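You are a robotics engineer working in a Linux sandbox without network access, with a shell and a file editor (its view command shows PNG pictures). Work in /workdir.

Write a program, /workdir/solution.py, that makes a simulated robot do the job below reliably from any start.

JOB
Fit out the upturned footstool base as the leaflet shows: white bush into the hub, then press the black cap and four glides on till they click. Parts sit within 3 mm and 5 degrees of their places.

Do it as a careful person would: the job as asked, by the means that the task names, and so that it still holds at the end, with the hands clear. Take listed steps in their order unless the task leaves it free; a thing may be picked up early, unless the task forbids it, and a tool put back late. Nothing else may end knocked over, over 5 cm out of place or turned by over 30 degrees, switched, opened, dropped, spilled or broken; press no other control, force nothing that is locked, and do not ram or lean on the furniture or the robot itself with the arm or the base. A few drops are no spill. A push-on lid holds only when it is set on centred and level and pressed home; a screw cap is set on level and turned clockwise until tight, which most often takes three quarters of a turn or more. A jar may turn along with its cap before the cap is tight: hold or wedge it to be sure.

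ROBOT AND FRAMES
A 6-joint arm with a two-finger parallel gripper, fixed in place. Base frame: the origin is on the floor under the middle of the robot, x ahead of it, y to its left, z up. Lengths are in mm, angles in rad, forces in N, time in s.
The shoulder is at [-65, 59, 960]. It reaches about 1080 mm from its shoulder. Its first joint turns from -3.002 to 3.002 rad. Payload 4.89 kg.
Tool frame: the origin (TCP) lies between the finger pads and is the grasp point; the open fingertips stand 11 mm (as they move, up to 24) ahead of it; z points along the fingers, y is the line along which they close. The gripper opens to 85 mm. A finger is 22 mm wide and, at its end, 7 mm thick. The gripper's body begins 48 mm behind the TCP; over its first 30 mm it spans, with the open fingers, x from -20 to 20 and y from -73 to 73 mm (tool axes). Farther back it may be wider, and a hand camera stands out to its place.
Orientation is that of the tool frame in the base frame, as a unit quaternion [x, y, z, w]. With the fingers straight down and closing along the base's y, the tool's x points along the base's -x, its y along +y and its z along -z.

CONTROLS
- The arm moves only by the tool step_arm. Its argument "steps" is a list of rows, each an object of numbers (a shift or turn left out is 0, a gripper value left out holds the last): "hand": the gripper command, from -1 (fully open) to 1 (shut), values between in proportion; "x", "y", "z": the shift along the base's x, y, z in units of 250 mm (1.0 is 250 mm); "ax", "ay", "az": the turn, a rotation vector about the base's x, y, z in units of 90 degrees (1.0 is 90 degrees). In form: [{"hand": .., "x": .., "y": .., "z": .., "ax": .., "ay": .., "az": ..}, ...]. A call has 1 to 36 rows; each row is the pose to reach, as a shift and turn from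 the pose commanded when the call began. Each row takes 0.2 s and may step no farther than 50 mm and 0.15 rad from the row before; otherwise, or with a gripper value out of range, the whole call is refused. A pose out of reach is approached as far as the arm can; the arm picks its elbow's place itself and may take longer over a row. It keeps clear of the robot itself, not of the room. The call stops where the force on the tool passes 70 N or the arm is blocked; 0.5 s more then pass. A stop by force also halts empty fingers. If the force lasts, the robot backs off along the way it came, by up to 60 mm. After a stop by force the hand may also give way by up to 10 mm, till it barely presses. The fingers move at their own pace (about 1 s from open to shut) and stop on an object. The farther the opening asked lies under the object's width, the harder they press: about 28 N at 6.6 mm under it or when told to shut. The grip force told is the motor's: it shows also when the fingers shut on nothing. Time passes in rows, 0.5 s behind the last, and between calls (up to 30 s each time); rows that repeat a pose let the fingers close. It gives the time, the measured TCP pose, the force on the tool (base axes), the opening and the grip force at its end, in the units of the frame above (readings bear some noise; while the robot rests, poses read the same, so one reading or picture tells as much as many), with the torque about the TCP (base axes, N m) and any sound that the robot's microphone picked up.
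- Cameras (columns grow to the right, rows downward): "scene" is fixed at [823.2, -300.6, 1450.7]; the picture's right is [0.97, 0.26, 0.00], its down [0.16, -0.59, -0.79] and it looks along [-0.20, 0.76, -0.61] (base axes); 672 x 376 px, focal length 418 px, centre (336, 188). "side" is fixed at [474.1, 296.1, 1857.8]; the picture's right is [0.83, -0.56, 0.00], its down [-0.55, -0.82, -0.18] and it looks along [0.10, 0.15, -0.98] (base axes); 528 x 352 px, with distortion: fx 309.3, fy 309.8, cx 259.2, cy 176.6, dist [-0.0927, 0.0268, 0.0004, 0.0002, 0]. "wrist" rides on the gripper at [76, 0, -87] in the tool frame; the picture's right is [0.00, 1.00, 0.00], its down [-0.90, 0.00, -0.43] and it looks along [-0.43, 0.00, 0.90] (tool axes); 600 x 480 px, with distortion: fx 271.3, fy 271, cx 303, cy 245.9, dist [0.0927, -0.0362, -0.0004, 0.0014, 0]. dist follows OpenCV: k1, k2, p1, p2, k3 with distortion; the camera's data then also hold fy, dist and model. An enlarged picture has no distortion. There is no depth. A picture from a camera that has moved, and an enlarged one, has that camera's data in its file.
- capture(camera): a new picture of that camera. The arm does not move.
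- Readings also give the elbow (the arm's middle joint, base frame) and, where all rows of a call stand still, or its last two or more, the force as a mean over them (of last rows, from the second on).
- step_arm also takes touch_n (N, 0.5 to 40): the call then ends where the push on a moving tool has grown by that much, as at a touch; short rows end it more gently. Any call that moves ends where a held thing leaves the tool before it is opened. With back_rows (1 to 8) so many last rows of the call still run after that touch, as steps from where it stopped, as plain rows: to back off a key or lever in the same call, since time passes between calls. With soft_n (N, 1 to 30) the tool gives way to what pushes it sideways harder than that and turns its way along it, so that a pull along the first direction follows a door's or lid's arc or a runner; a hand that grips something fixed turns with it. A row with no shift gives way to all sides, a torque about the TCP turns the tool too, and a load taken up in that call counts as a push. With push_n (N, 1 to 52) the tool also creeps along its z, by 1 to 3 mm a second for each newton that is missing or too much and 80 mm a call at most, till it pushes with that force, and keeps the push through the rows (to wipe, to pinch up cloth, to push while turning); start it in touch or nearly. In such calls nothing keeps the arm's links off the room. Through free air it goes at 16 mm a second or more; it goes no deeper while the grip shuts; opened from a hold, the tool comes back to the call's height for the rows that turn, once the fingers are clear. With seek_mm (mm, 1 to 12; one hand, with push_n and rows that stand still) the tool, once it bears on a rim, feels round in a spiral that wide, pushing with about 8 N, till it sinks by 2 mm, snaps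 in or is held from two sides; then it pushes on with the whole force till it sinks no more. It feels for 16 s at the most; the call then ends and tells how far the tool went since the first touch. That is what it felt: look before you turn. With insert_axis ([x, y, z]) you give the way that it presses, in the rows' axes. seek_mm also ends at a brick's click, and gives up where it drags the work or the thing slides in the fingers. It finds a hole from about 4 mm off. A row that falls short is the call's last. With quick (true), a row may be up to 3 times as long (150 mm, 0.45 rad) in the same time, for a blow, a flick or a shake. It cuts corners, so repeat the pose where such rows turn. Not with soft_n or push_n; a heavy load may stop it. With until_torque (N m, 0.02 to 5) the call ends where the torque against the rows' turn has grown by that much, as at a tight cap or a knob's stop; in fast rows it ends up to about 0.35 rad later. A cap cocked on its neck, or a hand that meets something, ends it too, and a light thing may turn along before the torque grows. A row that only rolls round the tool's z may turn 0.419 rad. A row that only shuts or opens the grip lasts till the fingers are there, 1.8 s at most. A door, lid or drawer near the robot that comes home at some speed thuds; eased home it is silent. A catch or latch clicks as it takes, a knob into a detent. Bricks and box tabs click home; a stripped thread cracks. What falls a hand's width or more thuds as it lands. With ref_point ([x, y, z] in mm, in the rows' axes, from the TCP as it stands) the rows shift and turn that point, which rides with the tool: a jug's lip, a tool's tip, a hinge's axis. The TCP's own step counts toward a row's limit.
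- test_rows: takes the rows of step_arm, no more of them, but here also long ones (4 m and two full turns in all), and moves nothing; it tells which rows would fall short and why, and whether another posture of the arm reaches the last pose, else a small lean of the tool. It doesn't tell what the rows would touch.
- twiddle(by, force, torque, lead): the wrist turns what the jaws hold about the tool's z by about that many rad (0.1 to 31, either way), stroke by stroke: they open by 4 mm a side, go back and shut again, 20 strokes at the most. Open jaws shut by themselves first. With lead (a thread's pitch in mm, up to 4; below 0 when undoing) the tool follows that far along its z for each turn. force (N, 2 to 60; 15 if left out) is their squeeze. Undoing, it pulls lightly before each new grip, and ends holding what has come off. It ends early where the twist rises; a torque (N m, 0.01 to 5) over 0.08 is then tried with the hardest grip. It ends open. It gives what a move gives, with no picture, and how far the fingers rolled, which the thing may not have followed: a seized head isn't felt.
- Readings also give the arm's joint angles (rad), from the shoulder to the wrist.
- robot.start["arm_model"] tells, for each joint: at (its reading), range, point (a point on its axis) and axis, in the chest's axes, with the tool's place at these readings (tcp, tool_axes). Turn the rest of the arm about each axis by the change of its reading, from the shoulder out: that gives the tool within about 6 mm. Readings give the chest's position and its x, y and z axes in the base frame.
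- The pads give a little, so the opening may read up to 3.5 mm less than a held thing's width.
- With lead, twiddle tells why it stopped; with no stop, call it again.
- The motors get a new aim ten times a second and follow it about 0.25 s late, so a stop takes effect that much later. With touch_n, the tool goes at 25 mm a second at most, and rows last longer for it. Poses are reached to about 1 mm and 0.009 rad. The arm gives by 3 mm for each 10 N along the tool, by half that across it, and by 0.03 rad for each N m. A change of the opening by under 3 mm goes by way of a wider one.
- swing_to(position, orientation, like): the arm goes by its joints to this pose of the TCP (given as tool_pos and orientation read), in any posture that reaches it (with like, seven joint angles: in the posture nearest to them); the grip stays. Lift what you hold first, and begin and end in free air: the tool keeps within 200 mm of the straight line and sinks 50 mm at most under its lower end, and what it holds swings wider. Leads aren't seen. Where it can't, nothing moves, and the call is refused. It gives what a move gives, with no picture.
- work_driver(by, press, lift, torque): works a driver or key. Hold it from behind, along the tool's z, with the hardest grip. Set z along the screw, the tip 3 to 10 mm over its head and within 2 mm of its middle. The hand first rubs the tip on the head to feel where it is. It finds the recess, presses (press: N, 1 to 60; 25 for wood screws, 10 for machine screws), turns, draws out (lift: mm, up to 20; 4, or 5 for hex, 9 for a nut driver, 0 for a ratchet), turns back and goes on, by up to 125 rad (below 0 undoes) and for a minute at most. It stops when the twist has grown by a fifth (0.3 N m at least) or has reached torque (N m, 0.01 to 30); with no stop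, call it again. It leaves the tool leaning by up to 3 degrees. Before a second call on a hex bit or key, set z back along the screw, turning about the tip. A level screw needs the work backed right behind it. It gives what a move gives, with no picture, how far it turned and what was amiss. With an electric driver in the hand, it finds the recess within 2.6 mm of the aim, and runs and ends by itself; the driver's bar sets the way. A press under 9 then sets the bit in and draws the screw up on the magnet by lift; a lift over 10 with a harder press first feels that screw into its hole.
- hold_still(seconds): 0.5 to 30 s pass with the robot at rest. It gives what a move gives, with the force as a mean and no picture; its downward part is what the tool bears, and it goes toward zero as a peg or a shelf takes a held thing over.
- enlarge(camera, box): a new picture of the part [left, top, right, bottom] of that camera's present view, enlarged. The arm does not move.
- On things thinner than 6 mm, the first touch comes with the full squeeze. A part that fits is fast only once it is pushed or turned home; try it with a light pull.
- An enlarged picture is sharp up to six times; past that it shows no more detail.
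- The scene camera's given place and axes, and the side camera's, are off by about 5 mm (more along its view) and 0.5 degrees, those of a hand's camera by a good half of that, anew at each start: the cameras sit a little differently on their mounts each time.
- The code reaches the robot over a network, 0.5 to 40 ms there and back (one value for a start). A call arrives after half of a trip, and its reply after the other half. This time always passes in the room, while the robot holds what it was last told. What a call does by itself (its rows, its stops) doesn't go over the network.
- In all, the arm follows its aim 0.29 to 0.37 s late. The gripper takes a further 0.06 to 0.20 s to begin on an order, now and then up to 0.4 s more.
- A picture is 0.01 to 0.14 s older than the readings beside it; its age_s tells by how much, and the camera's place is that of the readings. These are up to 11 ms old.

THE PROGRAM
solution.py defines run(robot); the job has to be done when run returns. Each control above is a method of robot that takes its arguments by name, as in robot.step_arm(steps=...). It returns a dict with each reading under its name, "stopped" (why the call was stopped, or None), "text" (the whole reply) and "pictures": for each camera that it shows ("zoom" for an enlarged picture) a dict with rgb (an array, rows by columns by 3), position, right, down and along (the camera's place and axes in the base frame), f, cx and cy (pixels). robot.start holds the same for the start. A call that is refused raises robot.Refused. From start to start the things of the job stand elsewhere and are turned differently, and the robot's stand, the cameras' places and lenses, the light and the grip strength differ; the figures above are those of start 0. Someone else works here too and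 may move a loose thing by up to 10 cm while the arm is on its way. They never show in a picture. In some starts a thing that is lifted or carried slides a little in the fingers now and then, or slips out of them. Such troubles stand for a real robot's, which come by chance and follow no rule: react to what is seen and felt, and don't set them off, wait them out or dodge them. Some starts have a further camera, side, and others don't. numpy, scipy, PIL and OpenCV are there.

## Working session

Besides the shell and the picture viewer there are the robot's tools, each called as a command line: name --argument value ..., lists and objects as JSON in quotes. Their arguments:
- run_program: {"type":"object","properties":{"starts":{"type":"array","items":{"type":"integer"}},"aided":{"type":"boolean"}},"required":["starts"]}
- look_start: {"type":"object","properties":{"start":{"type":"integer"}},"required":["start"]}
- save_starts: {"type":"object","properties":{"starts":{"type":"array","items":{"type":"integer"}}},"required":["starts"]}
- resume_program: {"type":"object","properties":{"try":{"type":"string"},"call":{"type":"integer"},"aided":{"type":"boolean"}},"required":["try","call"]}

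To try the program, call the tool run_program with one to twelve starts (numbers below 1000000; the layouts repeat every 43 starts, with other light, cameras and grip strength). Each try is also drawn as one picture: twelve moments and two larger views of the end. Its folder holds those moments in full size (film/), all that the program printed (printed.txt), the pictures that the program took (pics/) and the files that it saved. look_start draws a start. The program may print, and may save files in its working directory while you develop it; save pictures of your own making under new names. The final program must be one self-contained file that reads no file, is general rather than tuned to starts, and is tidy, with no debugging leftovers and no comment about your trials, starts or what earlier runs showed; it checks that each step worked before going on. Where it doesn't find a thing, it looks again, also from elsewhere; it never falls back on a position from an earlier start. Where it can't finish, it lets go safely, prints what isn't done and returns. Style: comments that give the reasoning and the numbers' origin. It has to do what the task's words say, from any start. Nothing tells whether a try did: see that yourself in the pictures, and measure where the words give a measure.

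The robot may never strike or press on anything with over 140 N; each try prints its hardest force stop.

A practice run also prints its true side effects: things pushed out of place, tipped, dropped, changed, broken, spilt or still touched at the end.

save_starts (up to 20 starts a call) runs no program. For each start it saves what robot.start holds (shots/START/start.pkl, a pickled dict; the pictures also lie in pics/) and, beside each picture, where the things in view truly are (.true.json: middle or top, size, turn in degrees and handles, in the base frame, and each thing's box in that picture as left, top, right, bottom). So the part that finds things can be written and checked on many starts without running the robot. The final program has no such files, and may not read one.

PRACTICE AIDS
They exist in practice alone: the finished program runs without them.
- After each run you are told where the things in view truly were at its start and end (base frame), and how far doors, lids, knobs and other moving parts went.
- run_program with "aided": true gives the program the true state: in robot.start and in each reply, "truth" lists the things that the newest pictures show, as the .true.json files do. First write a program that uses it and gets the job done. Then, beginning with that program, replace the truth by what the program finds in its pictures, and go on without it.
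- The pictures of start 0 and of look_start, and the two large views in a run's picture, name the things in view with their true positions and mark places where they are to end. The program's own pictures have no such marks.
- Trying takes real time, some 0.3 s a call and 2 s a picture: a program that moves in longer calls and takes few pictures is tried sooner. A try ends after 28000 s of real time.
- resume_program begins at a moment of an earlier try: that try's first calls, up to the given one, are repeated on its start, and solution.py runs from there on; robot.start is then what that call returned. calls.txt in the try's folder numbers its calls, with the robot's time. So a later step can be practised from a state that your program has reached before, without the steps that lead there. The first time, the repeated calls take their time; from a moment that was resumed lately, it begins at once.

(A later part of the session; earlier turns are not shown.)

save_starts --starts '[40,41,42,43,44,45,46,47,48,49,50,51,52,53,54,55,56,57,58,59]'

```text
shots/40: start.pkl, pics/000_scene.true.json, pics/000_wrist.true.json, pics/000_side.true.json
shots/41: start.pkl, pics/000_scene.true.json, pics/000_wrist.true.json, pics/000_side.true.json
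shots/42: start.pkl, pics/000_scene.true.json, pics/000_wrist.true.json, pics/000_side.true.json
shots/43: start.pkl, pics/000_scene.true.json, pics/000_wrist.true.json, pics/000_side.true.json
shots/44: start.pkl, pics/000_scene.true.json, pics/000_wrist.true.json, pics/000_side.true.json
shots/45: start.pkl, pics/000_scene.true.json, pics/000_wrist.true.json, pics/000_side.true.json
shots/46: start.pkl, pics/000_scene.true.json, pics/000_wrist.true.json, pics/000_side.true.json
shots/47: start.pkl, pics/000_scene.true.json, pics/000_wrist.true.json, pics/000_side.true.json
shots/48: start.pkl, pics/000_scene.true.json, pics/000_wrist.true.json, pics/000_side.true.json
shots/49: start.pkl, pics/000_scene.true.json, pics/000_wrist.true.json, pics/000_side.true.json
shots/50: start.pkl, pics/000_scene.true.json, pics/000_wrist.true.json, pics/000_side.true.json
shots/51: start.pkl, pics/000_scene.true.json, pics/000_wrist.true.json, pics/000_side.true.json
shots/52: start.pkl, pics/000_scene.true.json, pics/000_wrist.true.json, pics/000_side.true.json
shots/53: start.pkl, pics/000_scene.true.json, pics/000_wrist.true.json, pics/000_side.true.json
shots/54: start.pkl, pics/000_scene.true.json, pics/000_wrist.true.json, pics/000_side.true.json
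shots/55: start.pkl, pics/000_scene.true.json, pics/000_wrist.true.json, pics/000_side.true.json
shots/56: start.pkl, pics/000_scene.true.json, pics/000_wrist.true.json, pics/000_side.true.json
shots/57: start.pkl, pics/000_scene.true.json, pics/000_wrist.true.json, pics/000_side.true.json
shots/58: start.pkl, pics/000_scene.true.json, pics/000_wrist.true.json, pics/000_side.true.json
shots/59: start.pkl, pics/000_scene.true.json, pics/000_wrist.true.json, pics/000_side.true.json
```

```bash
cd /workdir; cat > tl.py <<'E'
import pickle, json, numpy as np, glob, sys
def things(i):
    out={}
    for f in glob.glob(f'shots/{i}/pics/*.true.json'):
        for t in json.load(open(f))['things']:
            out[(t['name'],tuple(t['centre']))]=t
    return list(out.values())
if __name__=='__main__':
  for i in range(60):
    d=pickle.load(open(f'shots/{i}/start.pkl','rb'))
    T=things(i)
    s=f"{i} n={sum('footstool' not in t['name'] for t in T)} {'side' in d['pictures']} "
    for t in T:
        if t['name']=='footstool base': s+=f"base{t['centre']} yaw {t['yaw']} "
        if t['name']=='footstool job board': s+=f"board yaw {t['yaw']} "
    for t in T:
        if 'footstool' not in t['name'] and t['tilt']>0: s+=f" | {t['name'].split()[-1]} z{t['centre'][2]} tilt {t['tilt']}"
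    print(s)
E
python3 tl.py; cat shots/4/pics/000_scene.true.json
```

```text
0 n=6 True 
1 n=6 True  | glide z763.0 tilt 95
2 n=6 True 
3 n=6 True 
4 n=6 True base[629.0, 304.0, 799.0] yaw -45.0 board yaw -45.0 
5 n=6 True 
6 n=6 True base[665.0, 481.0, 799.0] yaw -45.0  | glide z750.0 tilt 57
7 n=6 True 
8 n=6 True base[559.0, 445.0, 799.0] yaw -45.0 board yaw -45.0  | glide z751.0 tilt 180
9 n=6 True base[665.0, 339.0, 799.0] yaw -45.0  | bush z757.0 tilt 69
10 n=6 True base[629.0, 445.0, 799.0] yaw -45.0 board yaw -45.0  | glide z763.0 tilt 95
11 n=6 True 
12 n=6 True 
13 n=6 True  | bush z757.0 tilt 70
14 n=6 True 
15 n=6 True base[629.0, 445.0, 799.0] yaw -45.0  | cap z754.0 tilt 33
16 n=6 True 
17 n=6 True  | glide z761.0 tilt 57
18 n=6 True 
19 n=6 True 
20 n=6 True base[560.0, 420.0, 799.0] yaw -90.0 
21 n=6 True base[594.0, 269.0, 799.0] yaw -45.0 board yaw -45.0 
22 n=6 True base[665.0, 410.0, 799.0] yaw -45.0  | glide z751.0 tilt 180
23 n=6 True base[700.0, 304.0, 799.0] yaw -45.0 board yaw -45.0 
24 n=6 True base[594.0, 339.0, 799.0] yaw -45.0 board yaw -45.0 
25 n=6 True base[665.0, 481.0, 799.0] yaw -45.0  | glide z752.0 tilt 95
26 n=6 True 
27 n=6 True base[594.0, 410.0, 799.0] yaw -45.0 board yaw -45.0 
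28 n=6 True base[629.0, 375.0, 799.0] yaw -45.0  | bush z752.0 tilt 180 | cap z754.0 tilt 31
29 n=6 True base[665.0, 481.0, 799.0] yaw -45.0  | glide z763.0 tilt 95
30 n=6 True 
31 n=6 True  | glide z751.0 tilt 180
32 n=6 True base[629.0, 516.0, 799.0] yaw -45.0 board yaw -45.0 
33 n=6 True base[665.0, 481.0, 799.0] yaw -45.0  | glide z750.0 tilt 57
34 n=6 True  | glide z751.0 tilt 180
35 n=6 True 
36 n=6 True 
37 n=6 True base[700.0, 516.0, 799.0] yaw -45.0 board yaw -45.0  | cap z754.0 tilt 35 | glide z751.0 tilt 180
38 n=6 True base[700.0, 375.0, 799.0] yaw -45.0 
39 n=6 True base[629.0, 445.0, 799.0] yaw -45.0 
40 n=6 True base[629.0, 445.0, 799.0] yaw -45.0 board yaw -45.0 
41 n=6 True 
42 n=6 True base[560.0, 220.0, 799.0] yaw -90.0 board yaw -90.0  | cap z753.0 tilt 27 | glide z752.0 tilt 95
43 n=6 True base[665.0, 410.0, 799.0] yaw -45.0 
44 n=6 True base[629.0, 516.0, 799.0] yaw -45.0  | glide z763.0 tilt 95
45 n=6 True 
46 n=6 True 
47 n=6 True base[629.0, 304.0, 799.0] yaw -45.0 
48 n=6 True base[559.0, 445.0, 799.0] yaw -45.0 
49 n=6 True base[665.0, 481.0, 799.0] yaw -45.0  | glide z750.0 tilt 57
50 n=6 True 
51 n=6 True base[559.0, 445.0, 799.0] yaw -45.0  | glide z751.0 tilt 180
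52 n=6 True  | bush z757.0 tilt 69
53 n=6 True  | glide z763.0 tilt 95
54 n=6 True base[629.0, 445.0, 799.0] yaw -45.0 
55 n=6 True base[665.0, 410.0, 799.0] yaw -45.0 board yaw -45.0 
56 n=6 True base[629.0, 445.0, 799.0] yaw -45.0 board yaw -45.0  | bush z757.0 tilt 70
57 n=6 True base[629.0, 375.0, 799.0] yaw -45.0 board yaw -45.0 
58 n=6 True  | cap z754.0 tilt 33
59 n=6 True 
{"time_s": 0.0, "things": [{"name": "white hub bush", "centre": [553.0, 529.0, 763.0], "size": [40.0, 40.0, 24.0], "yaw": -178.0, "tilt": 0, "foot_top_z": [751.0, 775.0], "box": [328, 116, 343, 130]}, {"name": "black post cap", "centre": [882.0, 162.0, 758.0], "size": [32.0, 32.0, 14.0], "yaw": 30.0, "tilt": 0, "foot_top_z": [751.0, 765.0], "box": [413, 278, 429, 294]}, {"name": "grey foot glide", "centre": [486.0, 474.0, 762.0], "size": [25.0, 25.0, 22.0], "yaw": 16.0, "tilt": 0, "foot_top_z": [751.0, 773.0], "box": [301, 126, 310, 136]}, {"name": "grey foot glide", "centre": [356.0, 462.0, 762.0], "size": [25.0, 25.0, 22.0], "yaw": 134.0, "tilt": 0, "foot_top_z": [751.0, 773.0], "box": [255, 118, 265, 127]}, {"name": "grey foot glide", "centre": [802.0, 112.0, 762.0], "size": [25.0, 25.0, 22.0], "yaw": 69.0, "tilt": 0, "foot_top_z": [751.0, 773.0], "box": [374, 288, 386, 301]}, {"name": "grey foot glide", "centre": [791.0, 170.0, 762.0], "size": [25.0, 25.0, 22.0], "yaw": 180.0, "tilt": 0, "foot_top_z": [751.0, 773.0], "box": [377, 262, 388, 274]}, {"name": "footstool base", "centre": [629.0, 304.0, 799.0], "size": [297.0, 297.0, 97.0], "yaw": -45.0, "tilt": 0, "foot_top_z": [751.0, 848.0], "box": [271, 132, 398, 243]}, {"name": "footstool job board", "centre": [629.0, 304.0, 753.0], "size": [620.0, 340.0, 27.0], "yaw": -45.0, "tilt": 0, "foot_top_z": [740.0, 767.0], "box": [230, 97, 462, 353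]}]}
```

```bash
cd /workdir; python3 -c "
import pickle, numpy as np
from tl import things
for i in range(43):
    d=pickle.load(open(f'shots/{i}/start.pkl','rb'))
    m=d['arm_model']; c=np.array(d['chest position'])
    p0=np.array(m['point'][0])+c
    r=[ (round(np.hypot(*(np.array(t['centre'])-p0)[:2])),t['name'].split()[-1][0],t['tilt']) for t in things(i) if 'footstool' not in t['name']]
    print(i,c,m['point'][0],np.round(d['joint angles'],2),[x for x in r if x[0]>880 or x[2]>0], min(r)[0])
print(m)
"
cat > solution.py <<'E'
import numpy as np, pickle
from scipy.spatial.transform import Rotation as Rot
def run(robot):
    s=robot.start
    print(s.get('truth'))
    robot.enlarge(camera='scene',box=[390,70,610,290])
    def go(p,R):
        r=robot.swing_to(position=list(map(float,p)),orientation=list(Rot.from_matrix(R).as_quat()))
        print(r['text']); return r
    def Rd(yaw,lean=0):
        # camera sits on the side given by yaw
        x=np.array([np.cos(yaw),np.sin(yaw),0]); z=np.array([0,0,-1.]); y=np.cross(z,x)
        R=np.c_[x,y,z]
        return R@Rot.from_euler('y',lean).as_matrix()
    y=np.radians(225)
    go([560,340,1050],Rd(y,-0.3))
    robot.capture(camera='wrist')
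    robot.enlarge(camera='wrist',box=[150,250,450,480])
    go([665,410,950],Rd(y))
    robot.capture(camera='wrist')
    robot.enlarge(camera='wrist',box=[230,230,370,370])
    for p in ([398,572],[725,188],[752,147]):
        go([p[0],p[1],850],Rd(y))
        robot.capture(camera='wrist')
        robot.enlarge(camera='wrist',box=[240,230,360,350])
E
```

```text
0 [ 1.0e-01 -2.0e-01  9.6e+02] [60.0, 0.0, 0.0] [1.13 0.09 0.   1.51 1.6  1.57 1.13] [] 639
1 [-2.000e-01 -0.000e+00  9.602e+02] [60.0, 0.0, 0.0] [1.17 0.05 0.   1.74 1.79 1.57 1.17] [(920, 'b', 0), (718, 'g', 95), (931, 'g', 0)] 718
2 [ 2.000e-01 -1.000e-01  9.601e+02] [60.0, 0.0, 0.0] [1.17 0.09 0.   1.74 1.82 1.57 1.17] [(962, 'c', 0), (914, 'g', 0)] 642
3 [-1.0e-01  1.0e-01  9.6e+02] [60.0, 0.0, 0.0] [-0.6  -0.23  0.    2.04  1.8   1.57 -0.6 ] [] 481
4 [0.000e+00 1.000e-01 9.599e+02] [60.0, 0.0, 0.0] [ 0.2  -0.08  0.    1.67  1.59  1.57  0.2 ] [] 549
5 [-1.000e-01 -1.000e-01  9.602e+02] [60.0, 0.0, 0.0] [-0.03 -0.2   0.    1.82  1.61  1.57 -0.03] [] 686
6 [ -0.    0.  960.1] [60.0, 0.0, 0.0] [ 0.13 -0.01  0.    1.7   1.69  1.57  0.13] [(907, 'b', 0), (971, 'c', 0), (913, 'g', 57)] 663
7 [ 0.000e+00 -1.000e-01  9.599e+02] [60.0, 0.0, 0.0] [-0.51  0.18  0.    1.62  1.8   1.57 -0.51] [(881, 'c', 0), (940, 'g', 0)] 603
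8 [0.000e+00 2.000e-01 9.601e+02] [60.0, 0.0, 0.0] [0.94 0.23 0.   1.48 1.71 1.57 0.94] [(692, 'g', 180)] 571
9 [  0.   0. 960.] [60.0, 0.0, 0.0] [0.58 0.01 0.   1.64 1.65 1.57 0.58] [(795, 'b', 69), (900, 'g', 0)] 501
10 [0.000e+00 1.000e-01 9.598e+02] [60.0, 0.0, 0.0] [ 0.08 -0.    0.    1.71  1.7   1.57  0.08] [(936, 'c', 0), (744, 'g', 95)] 565
11 [ 1.000e-01 -2.000e-01  9.598e+02] [60.0, 0.0, 0.0] [-0.29 -0.    0.    1.78  1.78  1.57 -0.29] [] 590
12 [1.0e-01 0.0e+00 9.6e+02] [60.0, 0.0, 0.0] [ 1.21 -0.13  0.    1.8   1.67  1.57  1.21] [(885, 'g', 0)] 539
13 [ 0.000e+00 -1.000e-01  9.599e+02] [60.0, 0.0, 0.0] [-0.25  0.06  0.    1.79  1.85  1.57 -0.25] [(871, 'b', 70), (899, 'g', 0), (945, 'g', 0)] 576
14 [  0.   0. 960.] [60.0, 0.0, 0.0] [ 0.73 -0.25  0.    1.8   1.55  1.57  0.73] [(883, 'c', 0)] 694
15 [-1.0e-01 -0.0e+00  9.6e+02] [60.0, 0.0, 0.0] [ 0.16 -0.01  0.    1.61  1.6   1.57  0.16] [(604, 'c', 33)] 596
16 [ 1.000e-01 -0.000e+00  9.599e+02] [60.0, 0.0, 0.0] [-1.89  0.02  0.    1.58  1.6   1.57 -1.89] [] 441
17 [ 1.000e-01 -2.000e-01  9.599e+02] [60.0, 0.0, 0.0] [-0.27 -0.02  0.    1.68  1.66  1.57 -0.27] [(583, 'g', 57)] 506
18 [3.000e-01 0.000e+00 9.598e+02] [60.0, 0.0, 0.0] [1.03 0.22 0.   1.47 1.69 1.57 1.03] [(893, 'g', 0)] 764
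19 [-0.0e+00  2.0e-01  9.6e+02] [60.0, 0.0, 0.0] [1.06 0.04 0.   1.6  1.65 1.57 1.06] [(920, 'g', 0), (911, 'g', 0), (972, 'g', 0)] 684
20 [ 2.000e-01 -2.000e-01  9.599e+02] [60.0, 0.0, 0.0] [ 0.05 -0.3   0.    1.85  1.55  1.57  0.05] [] 413
21 [-0.000e+00  1.000e-01  9.602e+02] [60.0, 0.0, 0.0] [-0.11 -0.02  0.    1.71  1.7   1.57 -0.11] [] 536
22 [  0.  -0. 960.] [60.0, 0.0, 0.0] [ 0.07 -0.06  0.    1.69  1.63  1.57  0.07] [(781, 'g', 180)] 602
23 [1.000e-01 0.000e+00 9.601e+02] [60.0, 0.0, 0.0] [ 0.48 -0.06  0.    1.9   1.83  1.57  0.48] [(907, 'c', 0)] 525
24 [-1.0e-01 -1.0e-01  9.6e+02] [60.0, 0.0, 0.0] [ 0.35 -0.23  0.    2.05  1.82  1.57  0.35] [] 473
25 [-1.000e-01 -0.000e+00  9.599e+02] [60.0, 0.0, 0.0] [ 0.75 -0.04  0.    1.9   1.85  1.57  0.75] [(583, 'g', 95), (892, 'g', 0)] 583
26 [ 1.0e-01 -1.0e-01  9.6e+02] [60.0, 0.0, 0.0] [ 0.94 -0.09  0.    1.94  1.85  1.57  0.94] [(913, 'c', 0), (899, 'g', 0)] 586
27 [  0.  -0. 960.] [60.0, 0.0, 0.0] [ 0.46 -0.01  0.    1.59  1.58  1.57  0.46] [] 581
28 [-1.000e-01  1.000e-01  9.602e+02] [60.0, 0.0, 0.0] [ 0.4  -0.28  0.    1.86  1.57  1.57  0.4 ] [(773, 'b', 180), (888, 'c', 31), (899, 'g', 0)] 577
29 [1.000e-01 1.000e-01 9.599e+02] [60.0, 0.0, 0.0] [ 0.36 -0.05  0.    1.64  1.59  1.57  0.36] [(948, 'b', 0), (734, 'g', 95)] 664
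30 [ 1.000e-01 -0.000e+00  9.599e+02] [60.0, 0.0, 0.0] [ 1.01 -0.13  0.    1.74  1.61  1.57  1.01] [] 662
31 [ 1.0e-01 -1.0e-01  9.6e+02] [60.0, 0.0, 0.0] [0.93 0.11 0.   1.68 1.79 1.57 0.93] [(835, 'g', 180)] 422
32 [1.0e-01 1.0e-01 9.6e+02] [60.0, 0.0, 0.0] [0.54 0.07 0.   1.6  1.66 1.57 0.54] [(884, 'b', 0)] 659
33 [ 1.000e-01 -0.000e+00  9.598e+02] [60.0, 0.0, 0.0] [ 0.38 -0.11  0.    1.79  1.68  1.57  0.38] [(883, 'b', 0), (701, 'g', 57)] 685
34 [-1.000e-01 -1.000e-01  9.599e+02] [60.0, 0.0, 0.0] [ 0.72 -0.08  0.    1.77  1.69  1.57  0.72] [(899, 'c', 0), (885, 'g', 180)] 613
35 [  0.   -0.  960.1] [60.0, 0.0, 0.0] [-0.14 -0.04  0.    1.69  1.65  1.57 -0.14] [(904, 'b', 0), (947, 'c', 0)] 706
36 [1.0e-01 2.0e-01 9.6e+02] [60.0, 0.0, 0.0] [ 0.44 -0.09  0.    1.66  1.58  1.57  0.44] [(976, 'c', 0), (924, 'g', 0)] 672
37 [ 2.000e-01 -1.000e-01  9.601e+02] [60.0, 0.0, 0.0] [0.28 0.11 0.   1.69 1.8  1.57 0.28] [(846, 'c', 35), (918, 'g', 180), (896, 'g', 0)] 720
38 [ -0.    0.  960.2] [60.0, 0.0, 0.0] [0.8  0.14 0.   1.66 1.8  1.57 0.8 ] [(965, 'c', 0), (882, 'g', 0), (886, 'g', 0)] 583
39 [ 1.000e-01 -1.000e-01  9.601e+02] [60.0, 0.0, 0.0] [-0.09  0.01  0.    1.81  1.82  1.57 -0.09] [] 664
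40 [ 1.000e-01 -0.000e+00  9.601e+02] [60.0, 0.0, 0.0] [0.4  0.08 0.   1.67 1.76 1.57 0.4 ] [(887, 'g', 0)] 665
41 [-1.0e-01  1.0e-01  9.6e+02] [60.0, 0.0, 0.0] [0.84 0.06 0.   1.66 1.72 1.57 0.84] [(916, 'c', 0), (955, 'g', 0)] 564
42 [0.000e+00 1.000e-01 9.601e+02] [60.0, 0.0, 0.0] [-0.31  0.14  0.    1.57  1.72  1.57 -0.31] [(504, 'c', 27), (702, 'g', 95)] 352
{'at': [-0.31224, 0.14573, 0.0, 1.57202, 1.71828, 1.57062, -0.31259], 'range': [[-2.96706, 2.96706], [-1.65806, 1.95477], [0.0, 0.0], [0.03491, 2.86234], [-1.15192, 4.76475], [-2.96706, 2.96706], [-3.05433, 3.05433]], 'point': [[60.0, 0.0, 0.0], [102.4, 131.3, 0.0], [102.4, 131.3, 0.0], [120.9, -12.3, 420.5], [489.9, -131.4, 363.1], [528.9, -10.6, 363.1], [624.1, -41.3, 263.2]], 'axis': [[0.0, 0.0, 1.0], [0.3072, 0.9516, 0.0], [0.0, 0.0, 0.0], [0.3072, 0.9516, 0.0], [-0.3072, -0.9516, 0.0], [-0.9516, 0.3072, -0.0006], [0.0006, 0.0, -1.0]], 'slides': [False, False, False, False, False, False, False], 'tcp': [624.2, -41.3, 121.1], 'tool_axes': [[-1.0, -0.0003, -0.0006], [-0.0003, 1.0, 0.0], [0.0006, 0.0, -1.0]]}
```

run_program --starts '[0]' --aided true

```text
start 0: the program ran to its end; ended at 8 s after 16 calls; force stops 0; side effects: none; picture: runs/004_start0/film.png
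truly, at the start (base frame, mm): white hub bush middle [398.0, 572.0, 763.0], turned -116.0 degrees; black post cap middle [752.0, 147.0, 758.0], turned -68.0 degrees; grey foot glide middle [471.0, 670.0, 751.0], turned 3.0 degrees; grey foot glide middle [573.0, 689.0, 762.0], turned -68.0 degrees; grey foot glide middle [725.0, 188.0, 762.0], turned 122.0 degrees; grey foot glide middle [683.0, 141.0, 751.0], turned -3.0 degrees
truly, at the end (base frame, mm): white hub bush middle [398.0, 572.0, 763.0], turned -116.0 degrees; black post cap middle [753.0, 147.0, 758.0], turned -68.0 degrees; grey foot glide middle [471.0, 670.0, 751.0], turned 3.0 degrees; grey foot glide middle [573.0, 688.0, 762.0], turned -68.0 degrees; grey foot glide middle [721.0, 161.0, 764.0], turned -176.0 degrees; grey foot glide middle [683.0, 141.0, 751.0], turned -3.0 degrees; footstool base middle [706.0, 292.0, 799.0], turned -29.0 degrees; footstool job board middle [665.0, 410.0, 753.0], turned -45.0 degrees
], 'yaw': -68.0, 'tilt': 0, 'foot_top_z': [751.0, 765.0]}, {'name': 'grey foot glide', 'centre': [471.0, 670.0, 751.0], 'size': [25.0, 25.0, 22.0], 'yaw': 3.0, 'tilt': 0, 'foot_top_z': [740.0, 762.0]}, {'name': 'grey foot glide', 'centre': [573.0, 689.0, 762.0], 'size': [25.0, 25.0, 22.0], 'yaw': -68.0, 'tilt': 0, 'foot_top_z': [751.0, 773.0]}, {'name': 'grey foot glide', 'centre': [725.0, 188.0, 762.0], 'size': [25.0, 25.0, 22.0], 'yaw': 122.0, 'tilt': 0, 'foot_top_z': [751.0, 773.0]}, {'name': 'grey foot glide', 'centre': [683.0, 141.0, 751.0], 'size': [25.0, 25.0, 22.0], 'yaw': -3.0, 'tilt': 0, 'foot_top_z': [740.0, 762.0]}]
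time_s: 2.7
tool_pos: [560.0, 340.1, 1050.2]
orientation: [-0.378, 0.914, 0.057, 0.138]
force: [0.2, -0.3, -0.5]
moment: [-0.03, 0.0, 0.0]
grip_width: 85.3
grasp_force: 0.0
joint angles: [0.319, 0.119, 0.0, 1.784, 2.171, 1.44, -0.449]
elbow: [104.4, 21.6, 1380.7]
chest position: [0.2, -0.2, 960.0]
chest axes: [[1.0, -0.0001, -0.0001], [0.0001, 1.0, 0.0], [0.0001, 0.0, 1.0]]
time_s: 4.2
tool_pos: [665.5, 410.0, 949.5]
orientation: [-0.382, 0.924, -0.001, -0.001]
force: [-0.3, -0.7, -0.5]
moment: [0.01, -0.01, 0.03]
grip_width: 85.3
grasp_force: 0.0
joint angles: [0.412, 0.614, 0.0, 1.257, 1.868, 1.574, -0.37]
elbow: [283.1, 102.6, 1309.8]
chest position: [0.2, -0.2, 960.0]
chest axes: [[1.0, 0.0, 0.0], [0.0, 1.0, 0.0], [0.0, 0.0, 1.0]]
time_s: 5.5
tool_pos: [398.0, 571.8, 849.8]
orientation: [-0.382, 0.924, -0.003, 0.001]
force: [0.2, -0.9, -0.1]
moment: [0.0, 0.01, 0.0]
grip_width: 85.3
grasp_force: 0.1
joint angles: [0.836, 0.572, 0.0, 1.611, 2.183, 1.578, 0.052]
elbow: [206.8, 173.7, 1316.3]
chest position: [-0.0, -0.2, 960.0]
chest axes: [[1.0, 0.0003, 0.0], [-0.0003, 1.0, 0.0], [0.0, 0.0, 1.0]]
time_s: 7.2
tool_pos: [725.7, 186.4, 852.8]
orientation: [-0.383, 0.924, 0.0, 0.002]
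force: [-2.1, 2.4, 6.3]
moment: [-0.1, -0.14, 0.06]
grip_width: 84.0
grasp_force: 0.1
joint angles: [0.079, 0.621, 0.0, 1.518, 2.143, 1.569, -0.709]
elbow: [306.8, 27.1, 1306.8]
chest position: [-0.0, -0.3, 960.0]
chest axes: [[1.0, -0.0005, 0.0002], [0.0005, 1.0, 0.0], [-0.0002, 0.0, 1.0]]
time_s: 8.4
tool_pos: [752.0, 146.5, 849.9]
orientation: [-0.384, 0.924, 0.001, 0.001]
force: [0.4, 0.0, 0.9]
moment: [-0.01, -0.01, -0.03]
grip_width: 85.2
grasp_force: 0.1
joint angles: [0.017, 0.658, 0.0, 1.461, 2.119, 1.569, -0.77]
elbow: [318.6, 14.3, 1296.8]
chest position: [0.1, -0.2, 960.0]
chest axes: [[1.0, -0.0001, 0.0], [0.0001, 1.0, 0.0], [0.0, 0.0, 1.0]]
```

```bash
cd /workdir; ls runs/004_start0 runs/004_start0/pics; cat runs/004_start0/calls.txt; cat runs/004_start0/pics/*zoom.json | head -c 1200; python3 -c "
from PIL import Image; import glob
for f in sorted(glob.glob('runs/004_start0/pics/*.png')): print(f, Image.open(f).size)"
```

```text
runs/004_start0:
calls.txt
film
film.png
pics
printed.txt
solution.py

runs/004_start0/pics:
000_scene.json
000_scene.png
000_side.json
000_side.png
000_wrist.json
000_wrist.png
001_zoom.json
001_zoom.png
003_wrist.json
003_wrist.png
004_zoom.json
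004_zoom.png
006_wrist.json
006_wrist.png
007_zoom.json
007_zoom.png
010_wrist.json
010_wrist.png
011_zoom.json
011_zoom.png
013_wrist.json
013_wrist.png
014_zoom.json
014_zoom.png
016_wrist.json
016_wrist.png
017_zoom.json
017_zoom.png
1 0.1 s enlarge
2 2.7 s swing_to
3 2.7 s capture
4 2.7 s enlarge
5 4.2 s swing_to
6 4.2 s capture
7 4.2 s enlarge
8 5.5 s swing_to
9 5.5 s capture
10 5.5 s enlarge
11 7.2 s swing_to
12 7.2 s capture
13 7.3 s enlarge
14 8.4 s swing_to
15 8.4 s capture
16 8.4 s enlarge
{"position": [823.2, -300.6, 1450.7], "right": [0.9669, 0.2552, 0.0], "down": [0.1566, -0.5935, -0.7894], "along": [-0.2014, 0.7633, -0.6138], "f": 715.3, "cx": 97.7, "cy": 201.7, "age_s": 0.022}{"position": [490.3, 270.9, 1110.3], "right": [-0.707, 0.7072, -0.0023], "down": [0.5181, 0.5202, 0.679], "along": [0.4813, 0.4788, -0.7342], "f": 555.6, "cx": 306.3, "cy": 5.6, "age_s": 0.037}{"position": [611.1, 357.2, 1036.4], "right": [-0.7056, 0.7086, -0.003], "down": [0.6392, 0.6382, 0.4292], "along": [0.3061, 0.3009, -0.9032], "f": 940.7, "cx": 310.4, "cy": 55.0, "age_s": 0.023}{"position": [343.7, 518.9, 936.0], "right": [-0.7063, 0.7079, -0.0073], "down": [0.6361, 0.6392, 0.4322], "along": [0.3105, 0.3006, -0.9018], "f": 1092.8, "cx": 312.0, "cy": 64.0, "age_s": 0.045}{"position": [671.6, 132.6, 938.9], "right": [-0.708, 0.7062, -0.002], "down": [0.6353, 0.6381, 0.435], "along": [0.3084, 0.3067, -0.9004], "f": 1092.8, "cx": 312.0, "cy": 64.0, "age_s": 0.016}{"position": [698.0, 93.2, 936.5], "right": [-0.7078, 0.7064, 0.0004], "down": [0.637, 0.638, 0.4328], "along": [0.3054, 0.3065, -0.9016], "f": 1092.8, "cx": 312.0, "cy": 64.0, "age_s": 0.02}runs/004_start0/pics/000_scene.png (672, 376)
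runs/004_start0/pics/000_side.png (528, 352)
runs/004_start0/pics/000_wrist.png (600, 480)
runs/004_start0/pics/001_zoom.png (672, 376)
runs/004_start0/pics/003_wrist.png (600, 480)
runs/004_start0/pics/004_zoom.png (600, 479)
runs/004_start0/pics/006_wrist.png (600, 480)
runs/004_start0/pics/007_zoom.png (600, 479)
runs/004_start0/pics/010_wrist.png (600, 480)
runs/004_start0/pics/011_zoom.png (600, 479)
runs/004_start0/pics/013_wrist.png (600, 480)
runs/004_start0/pics/014_zoom.png (600, 479)
runs/004_start0/pics/016_wrist.png (600, 480)
runs/004_start0/pics/017_zoom.png (600, 479)
```

```bash
cd /workdir; cat > mont.py <<'E'
import sys
from PIL import Image
def mont(files,out,cols=3,w=600):
    ims=[Image.open(f).convert('RGB') if isinstance(f,str) else Image.fromarray(f) for f in files]
    ims=[a.resize((w,round(a.height*w/a.width)),Image.LANCZOS) for a in ims]
    h=max(a.height for a in ims); rows=(len(ims)+cols-1)//cols
    im=Image.new('RGB',(w*min(cols,len(ims)),h*rows))
    for i,a in enumerate(ims): im.paste(a,((i%cols)*w,(i//cols)*h))
    im.save(out)
if __name__=='__main__':
    mont(sys.argv[4:],sys.argv[1],int(sys.argv[2]),int(sys.argv[3]))
E
P=runs/004_start0/pics; python3 mont.py pics/a.png 3 600 $P/001_zoom.png $P/003_wrist.png $P/004_zoom.png $P/006_wrist.png $P/007_zoom.png $P/011_zoom.png $P/010_wrist.png $P/014_zoom.png $P/017_zoom.png
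```

```text
(no output)
```

View /workdir/pics/a.png

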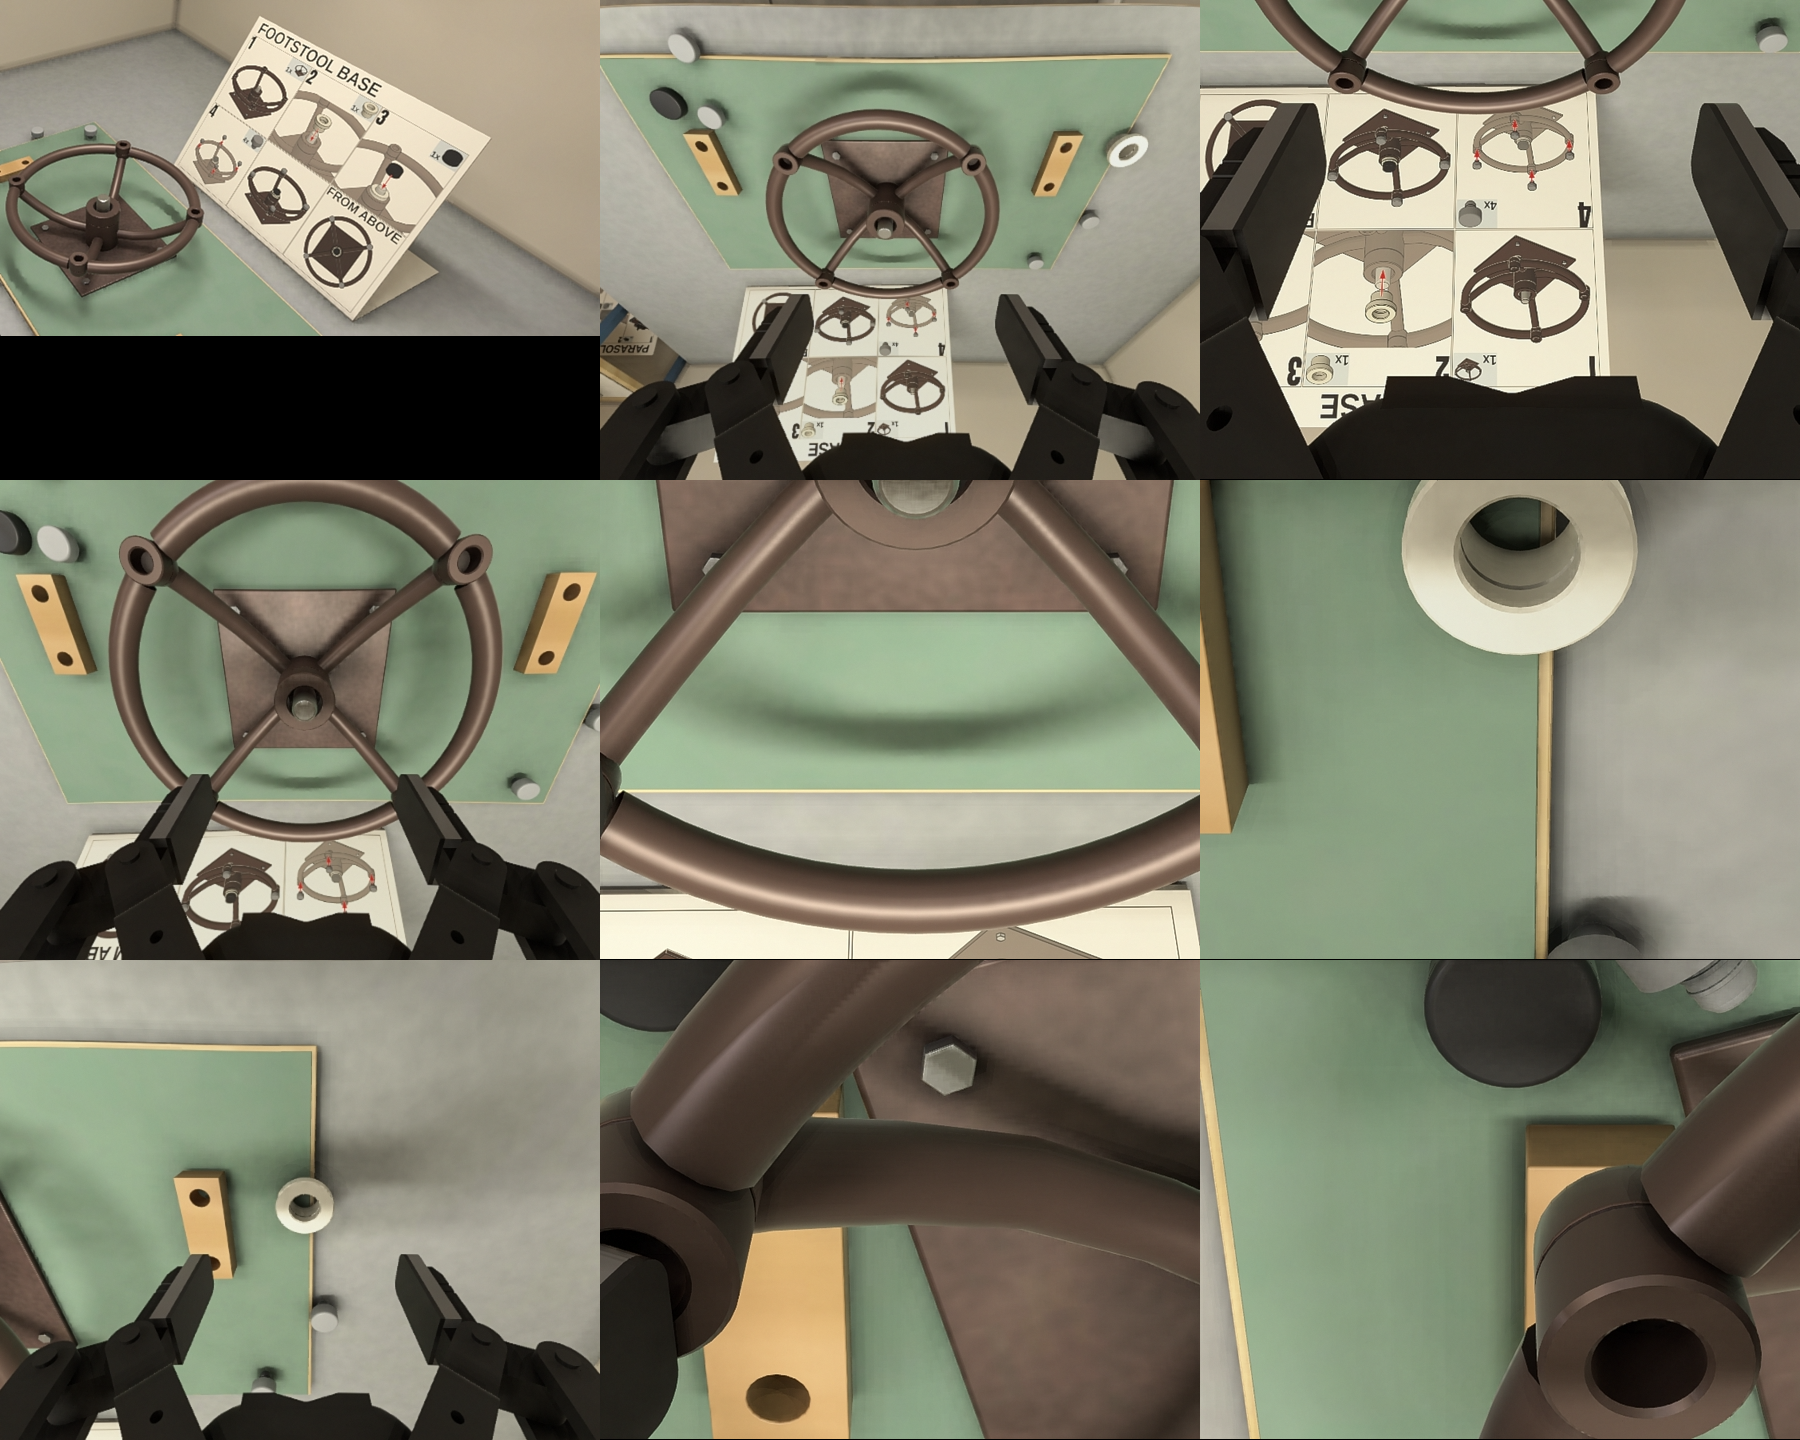

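```bash
cd /workdir; mkdir -p dev; cat > dev/kit0.py <<'E'
import numpy as np, pickle, cv2
from scipy.spatial.transform import Rotation as Rot
Z=np.array([0,0,1.])
def unit(v):
    v=np.asarray(v,float); return v/np.linalg.norm(v)
def Rd(yaw,lean=0):
    x=np.array([np.cos(yaw),np.sin(yaw),0]); z=np.array([0,0,-1.]); y=np.cross(z,x)
    return np.c_[x,y,z]@Rot.from_euler('y',lean).as_matrix()
CAM=np.array([76,0,-87.])
class A:
    def __init__(s,robot):
        s.r=robot; s.hand=-1; s.log=[]; s.take(robot.start)
    def take(s,r):
        s.last=r
        if 'tool_pos' in r:
            s.p=np.array(r['tool_pos'],float); s.R=Rot.from_quat(r['orientation']).as_matrix()
        return r
    def move(s,p,R=None,step=45,hand=None,hold=0,**kw):
        if R is None: R=s.R
        if hand is not None: s.hand=hand
        d=np.array(p,float)-s.p; w=Rot.from_matrix(R@s.R.T).as_rotvec()
        n=max(1,int(np.ceil(max(np.linalg.norm(d)/step,np.linalg.norm(w)/0.14))))
        rows=[]
        for i in list(range(1,n+1))+[n]*hold:
            a=d*i/n/250; b=w*i/n/(np.pi/2)
            rows.append(dict(hand=s.hand,x=a[0],y=a[1],z=a[2],ax=b[0],ay=b[1],az=b[2]))
        r=s.take(s.r.step_arm(steps=[{k:float(v) for k,v in q.items()} for q in rows],**kw))
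        print('move',np.round(p,1),'err',np.round(s.p-p,2),'rot',np.round(Rot.from_matrix(s.R@R.T).as_rotvec(),4),'F',r['force'],'w',r['grip_width'],r['stopped'],list(r['pictures']))
        return r
    def zoom(s,P,size,tag=''):
        c=s.p+s.R@CAM; al=s.R@np.array([-.431,0,.902]); ri=s.R@np.array([0,1.,0]); dn=np.cross(al,ri)
        d=np.array(P)-c; u=303+271.3*(d@ri)/(d@al); v=246+271*(d@dn)/(d@al); h=max(271*size/2/(d@al),40)
        r=s.r.enlarge(camera='wrist',box=[int(u-h*1.25),int(v-h),int(u+h*1.25),int(v+h)])
        s.log.append((tag,s.p.copy(),s.R.copy(),r['pictures']['zoom']))
    def cap(s,tag=''):
        r=s.r.capture(camera='wrist'); s.log.append((tag,s.p.copy(),s.R.copy(),r['pictures']['wrist']))
    def view(s,P,yaw,lean,dist):
        R=Rd(yaw,lean); al=R@np.array([-.431,0,.902]); s.move(np.array(P)-al*dist-R@CAM,R)
    def save(s): pickle.dump(s.log,open('log.pkl','wb'))
E
cat dev/kit0.py > solution.py; cat >> solution.py <<'E'
def run(robot):
    a=A(robot); T=robot.start['truth']
    T=T['things'] if isinstance(T,dict) else T
    odd=[t for t in T if t['tilt']>0]
    y=np.radians(225)
    a.move([500,400,1050],Rd(y))
    print(a.last['text'])
    for t in odd:
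        P=np.array(t['centre'])
        a.view(P+[0,0,100],y,0.44,220)
        for lean,dy in ((0.44,0),(0,0),(0.,1.3),(0,-1.3)):
            a.view(P,y+dy,lean,230); a.zoom(P,60,t['name'])
        a.move(a.p+[0,0,120])
    if not odd:
        B=np.array([665,410,830.])
        for lean,dy in ((0.44,0),(0,0),(-.5,0),(0.,1.3),(0,-1.3),(0,2.6),(0,1.3)):
            a.view(B,y+dy,lean,300); a.zoom(B,330,'base'); a.zoom(B,80,'hub')
            a.zoom(B+[-135,0,15],60,'s0');a.zoom(B+[0,-135,15],60,'s1')
    a.save()
E
```

```text
(no output)
```

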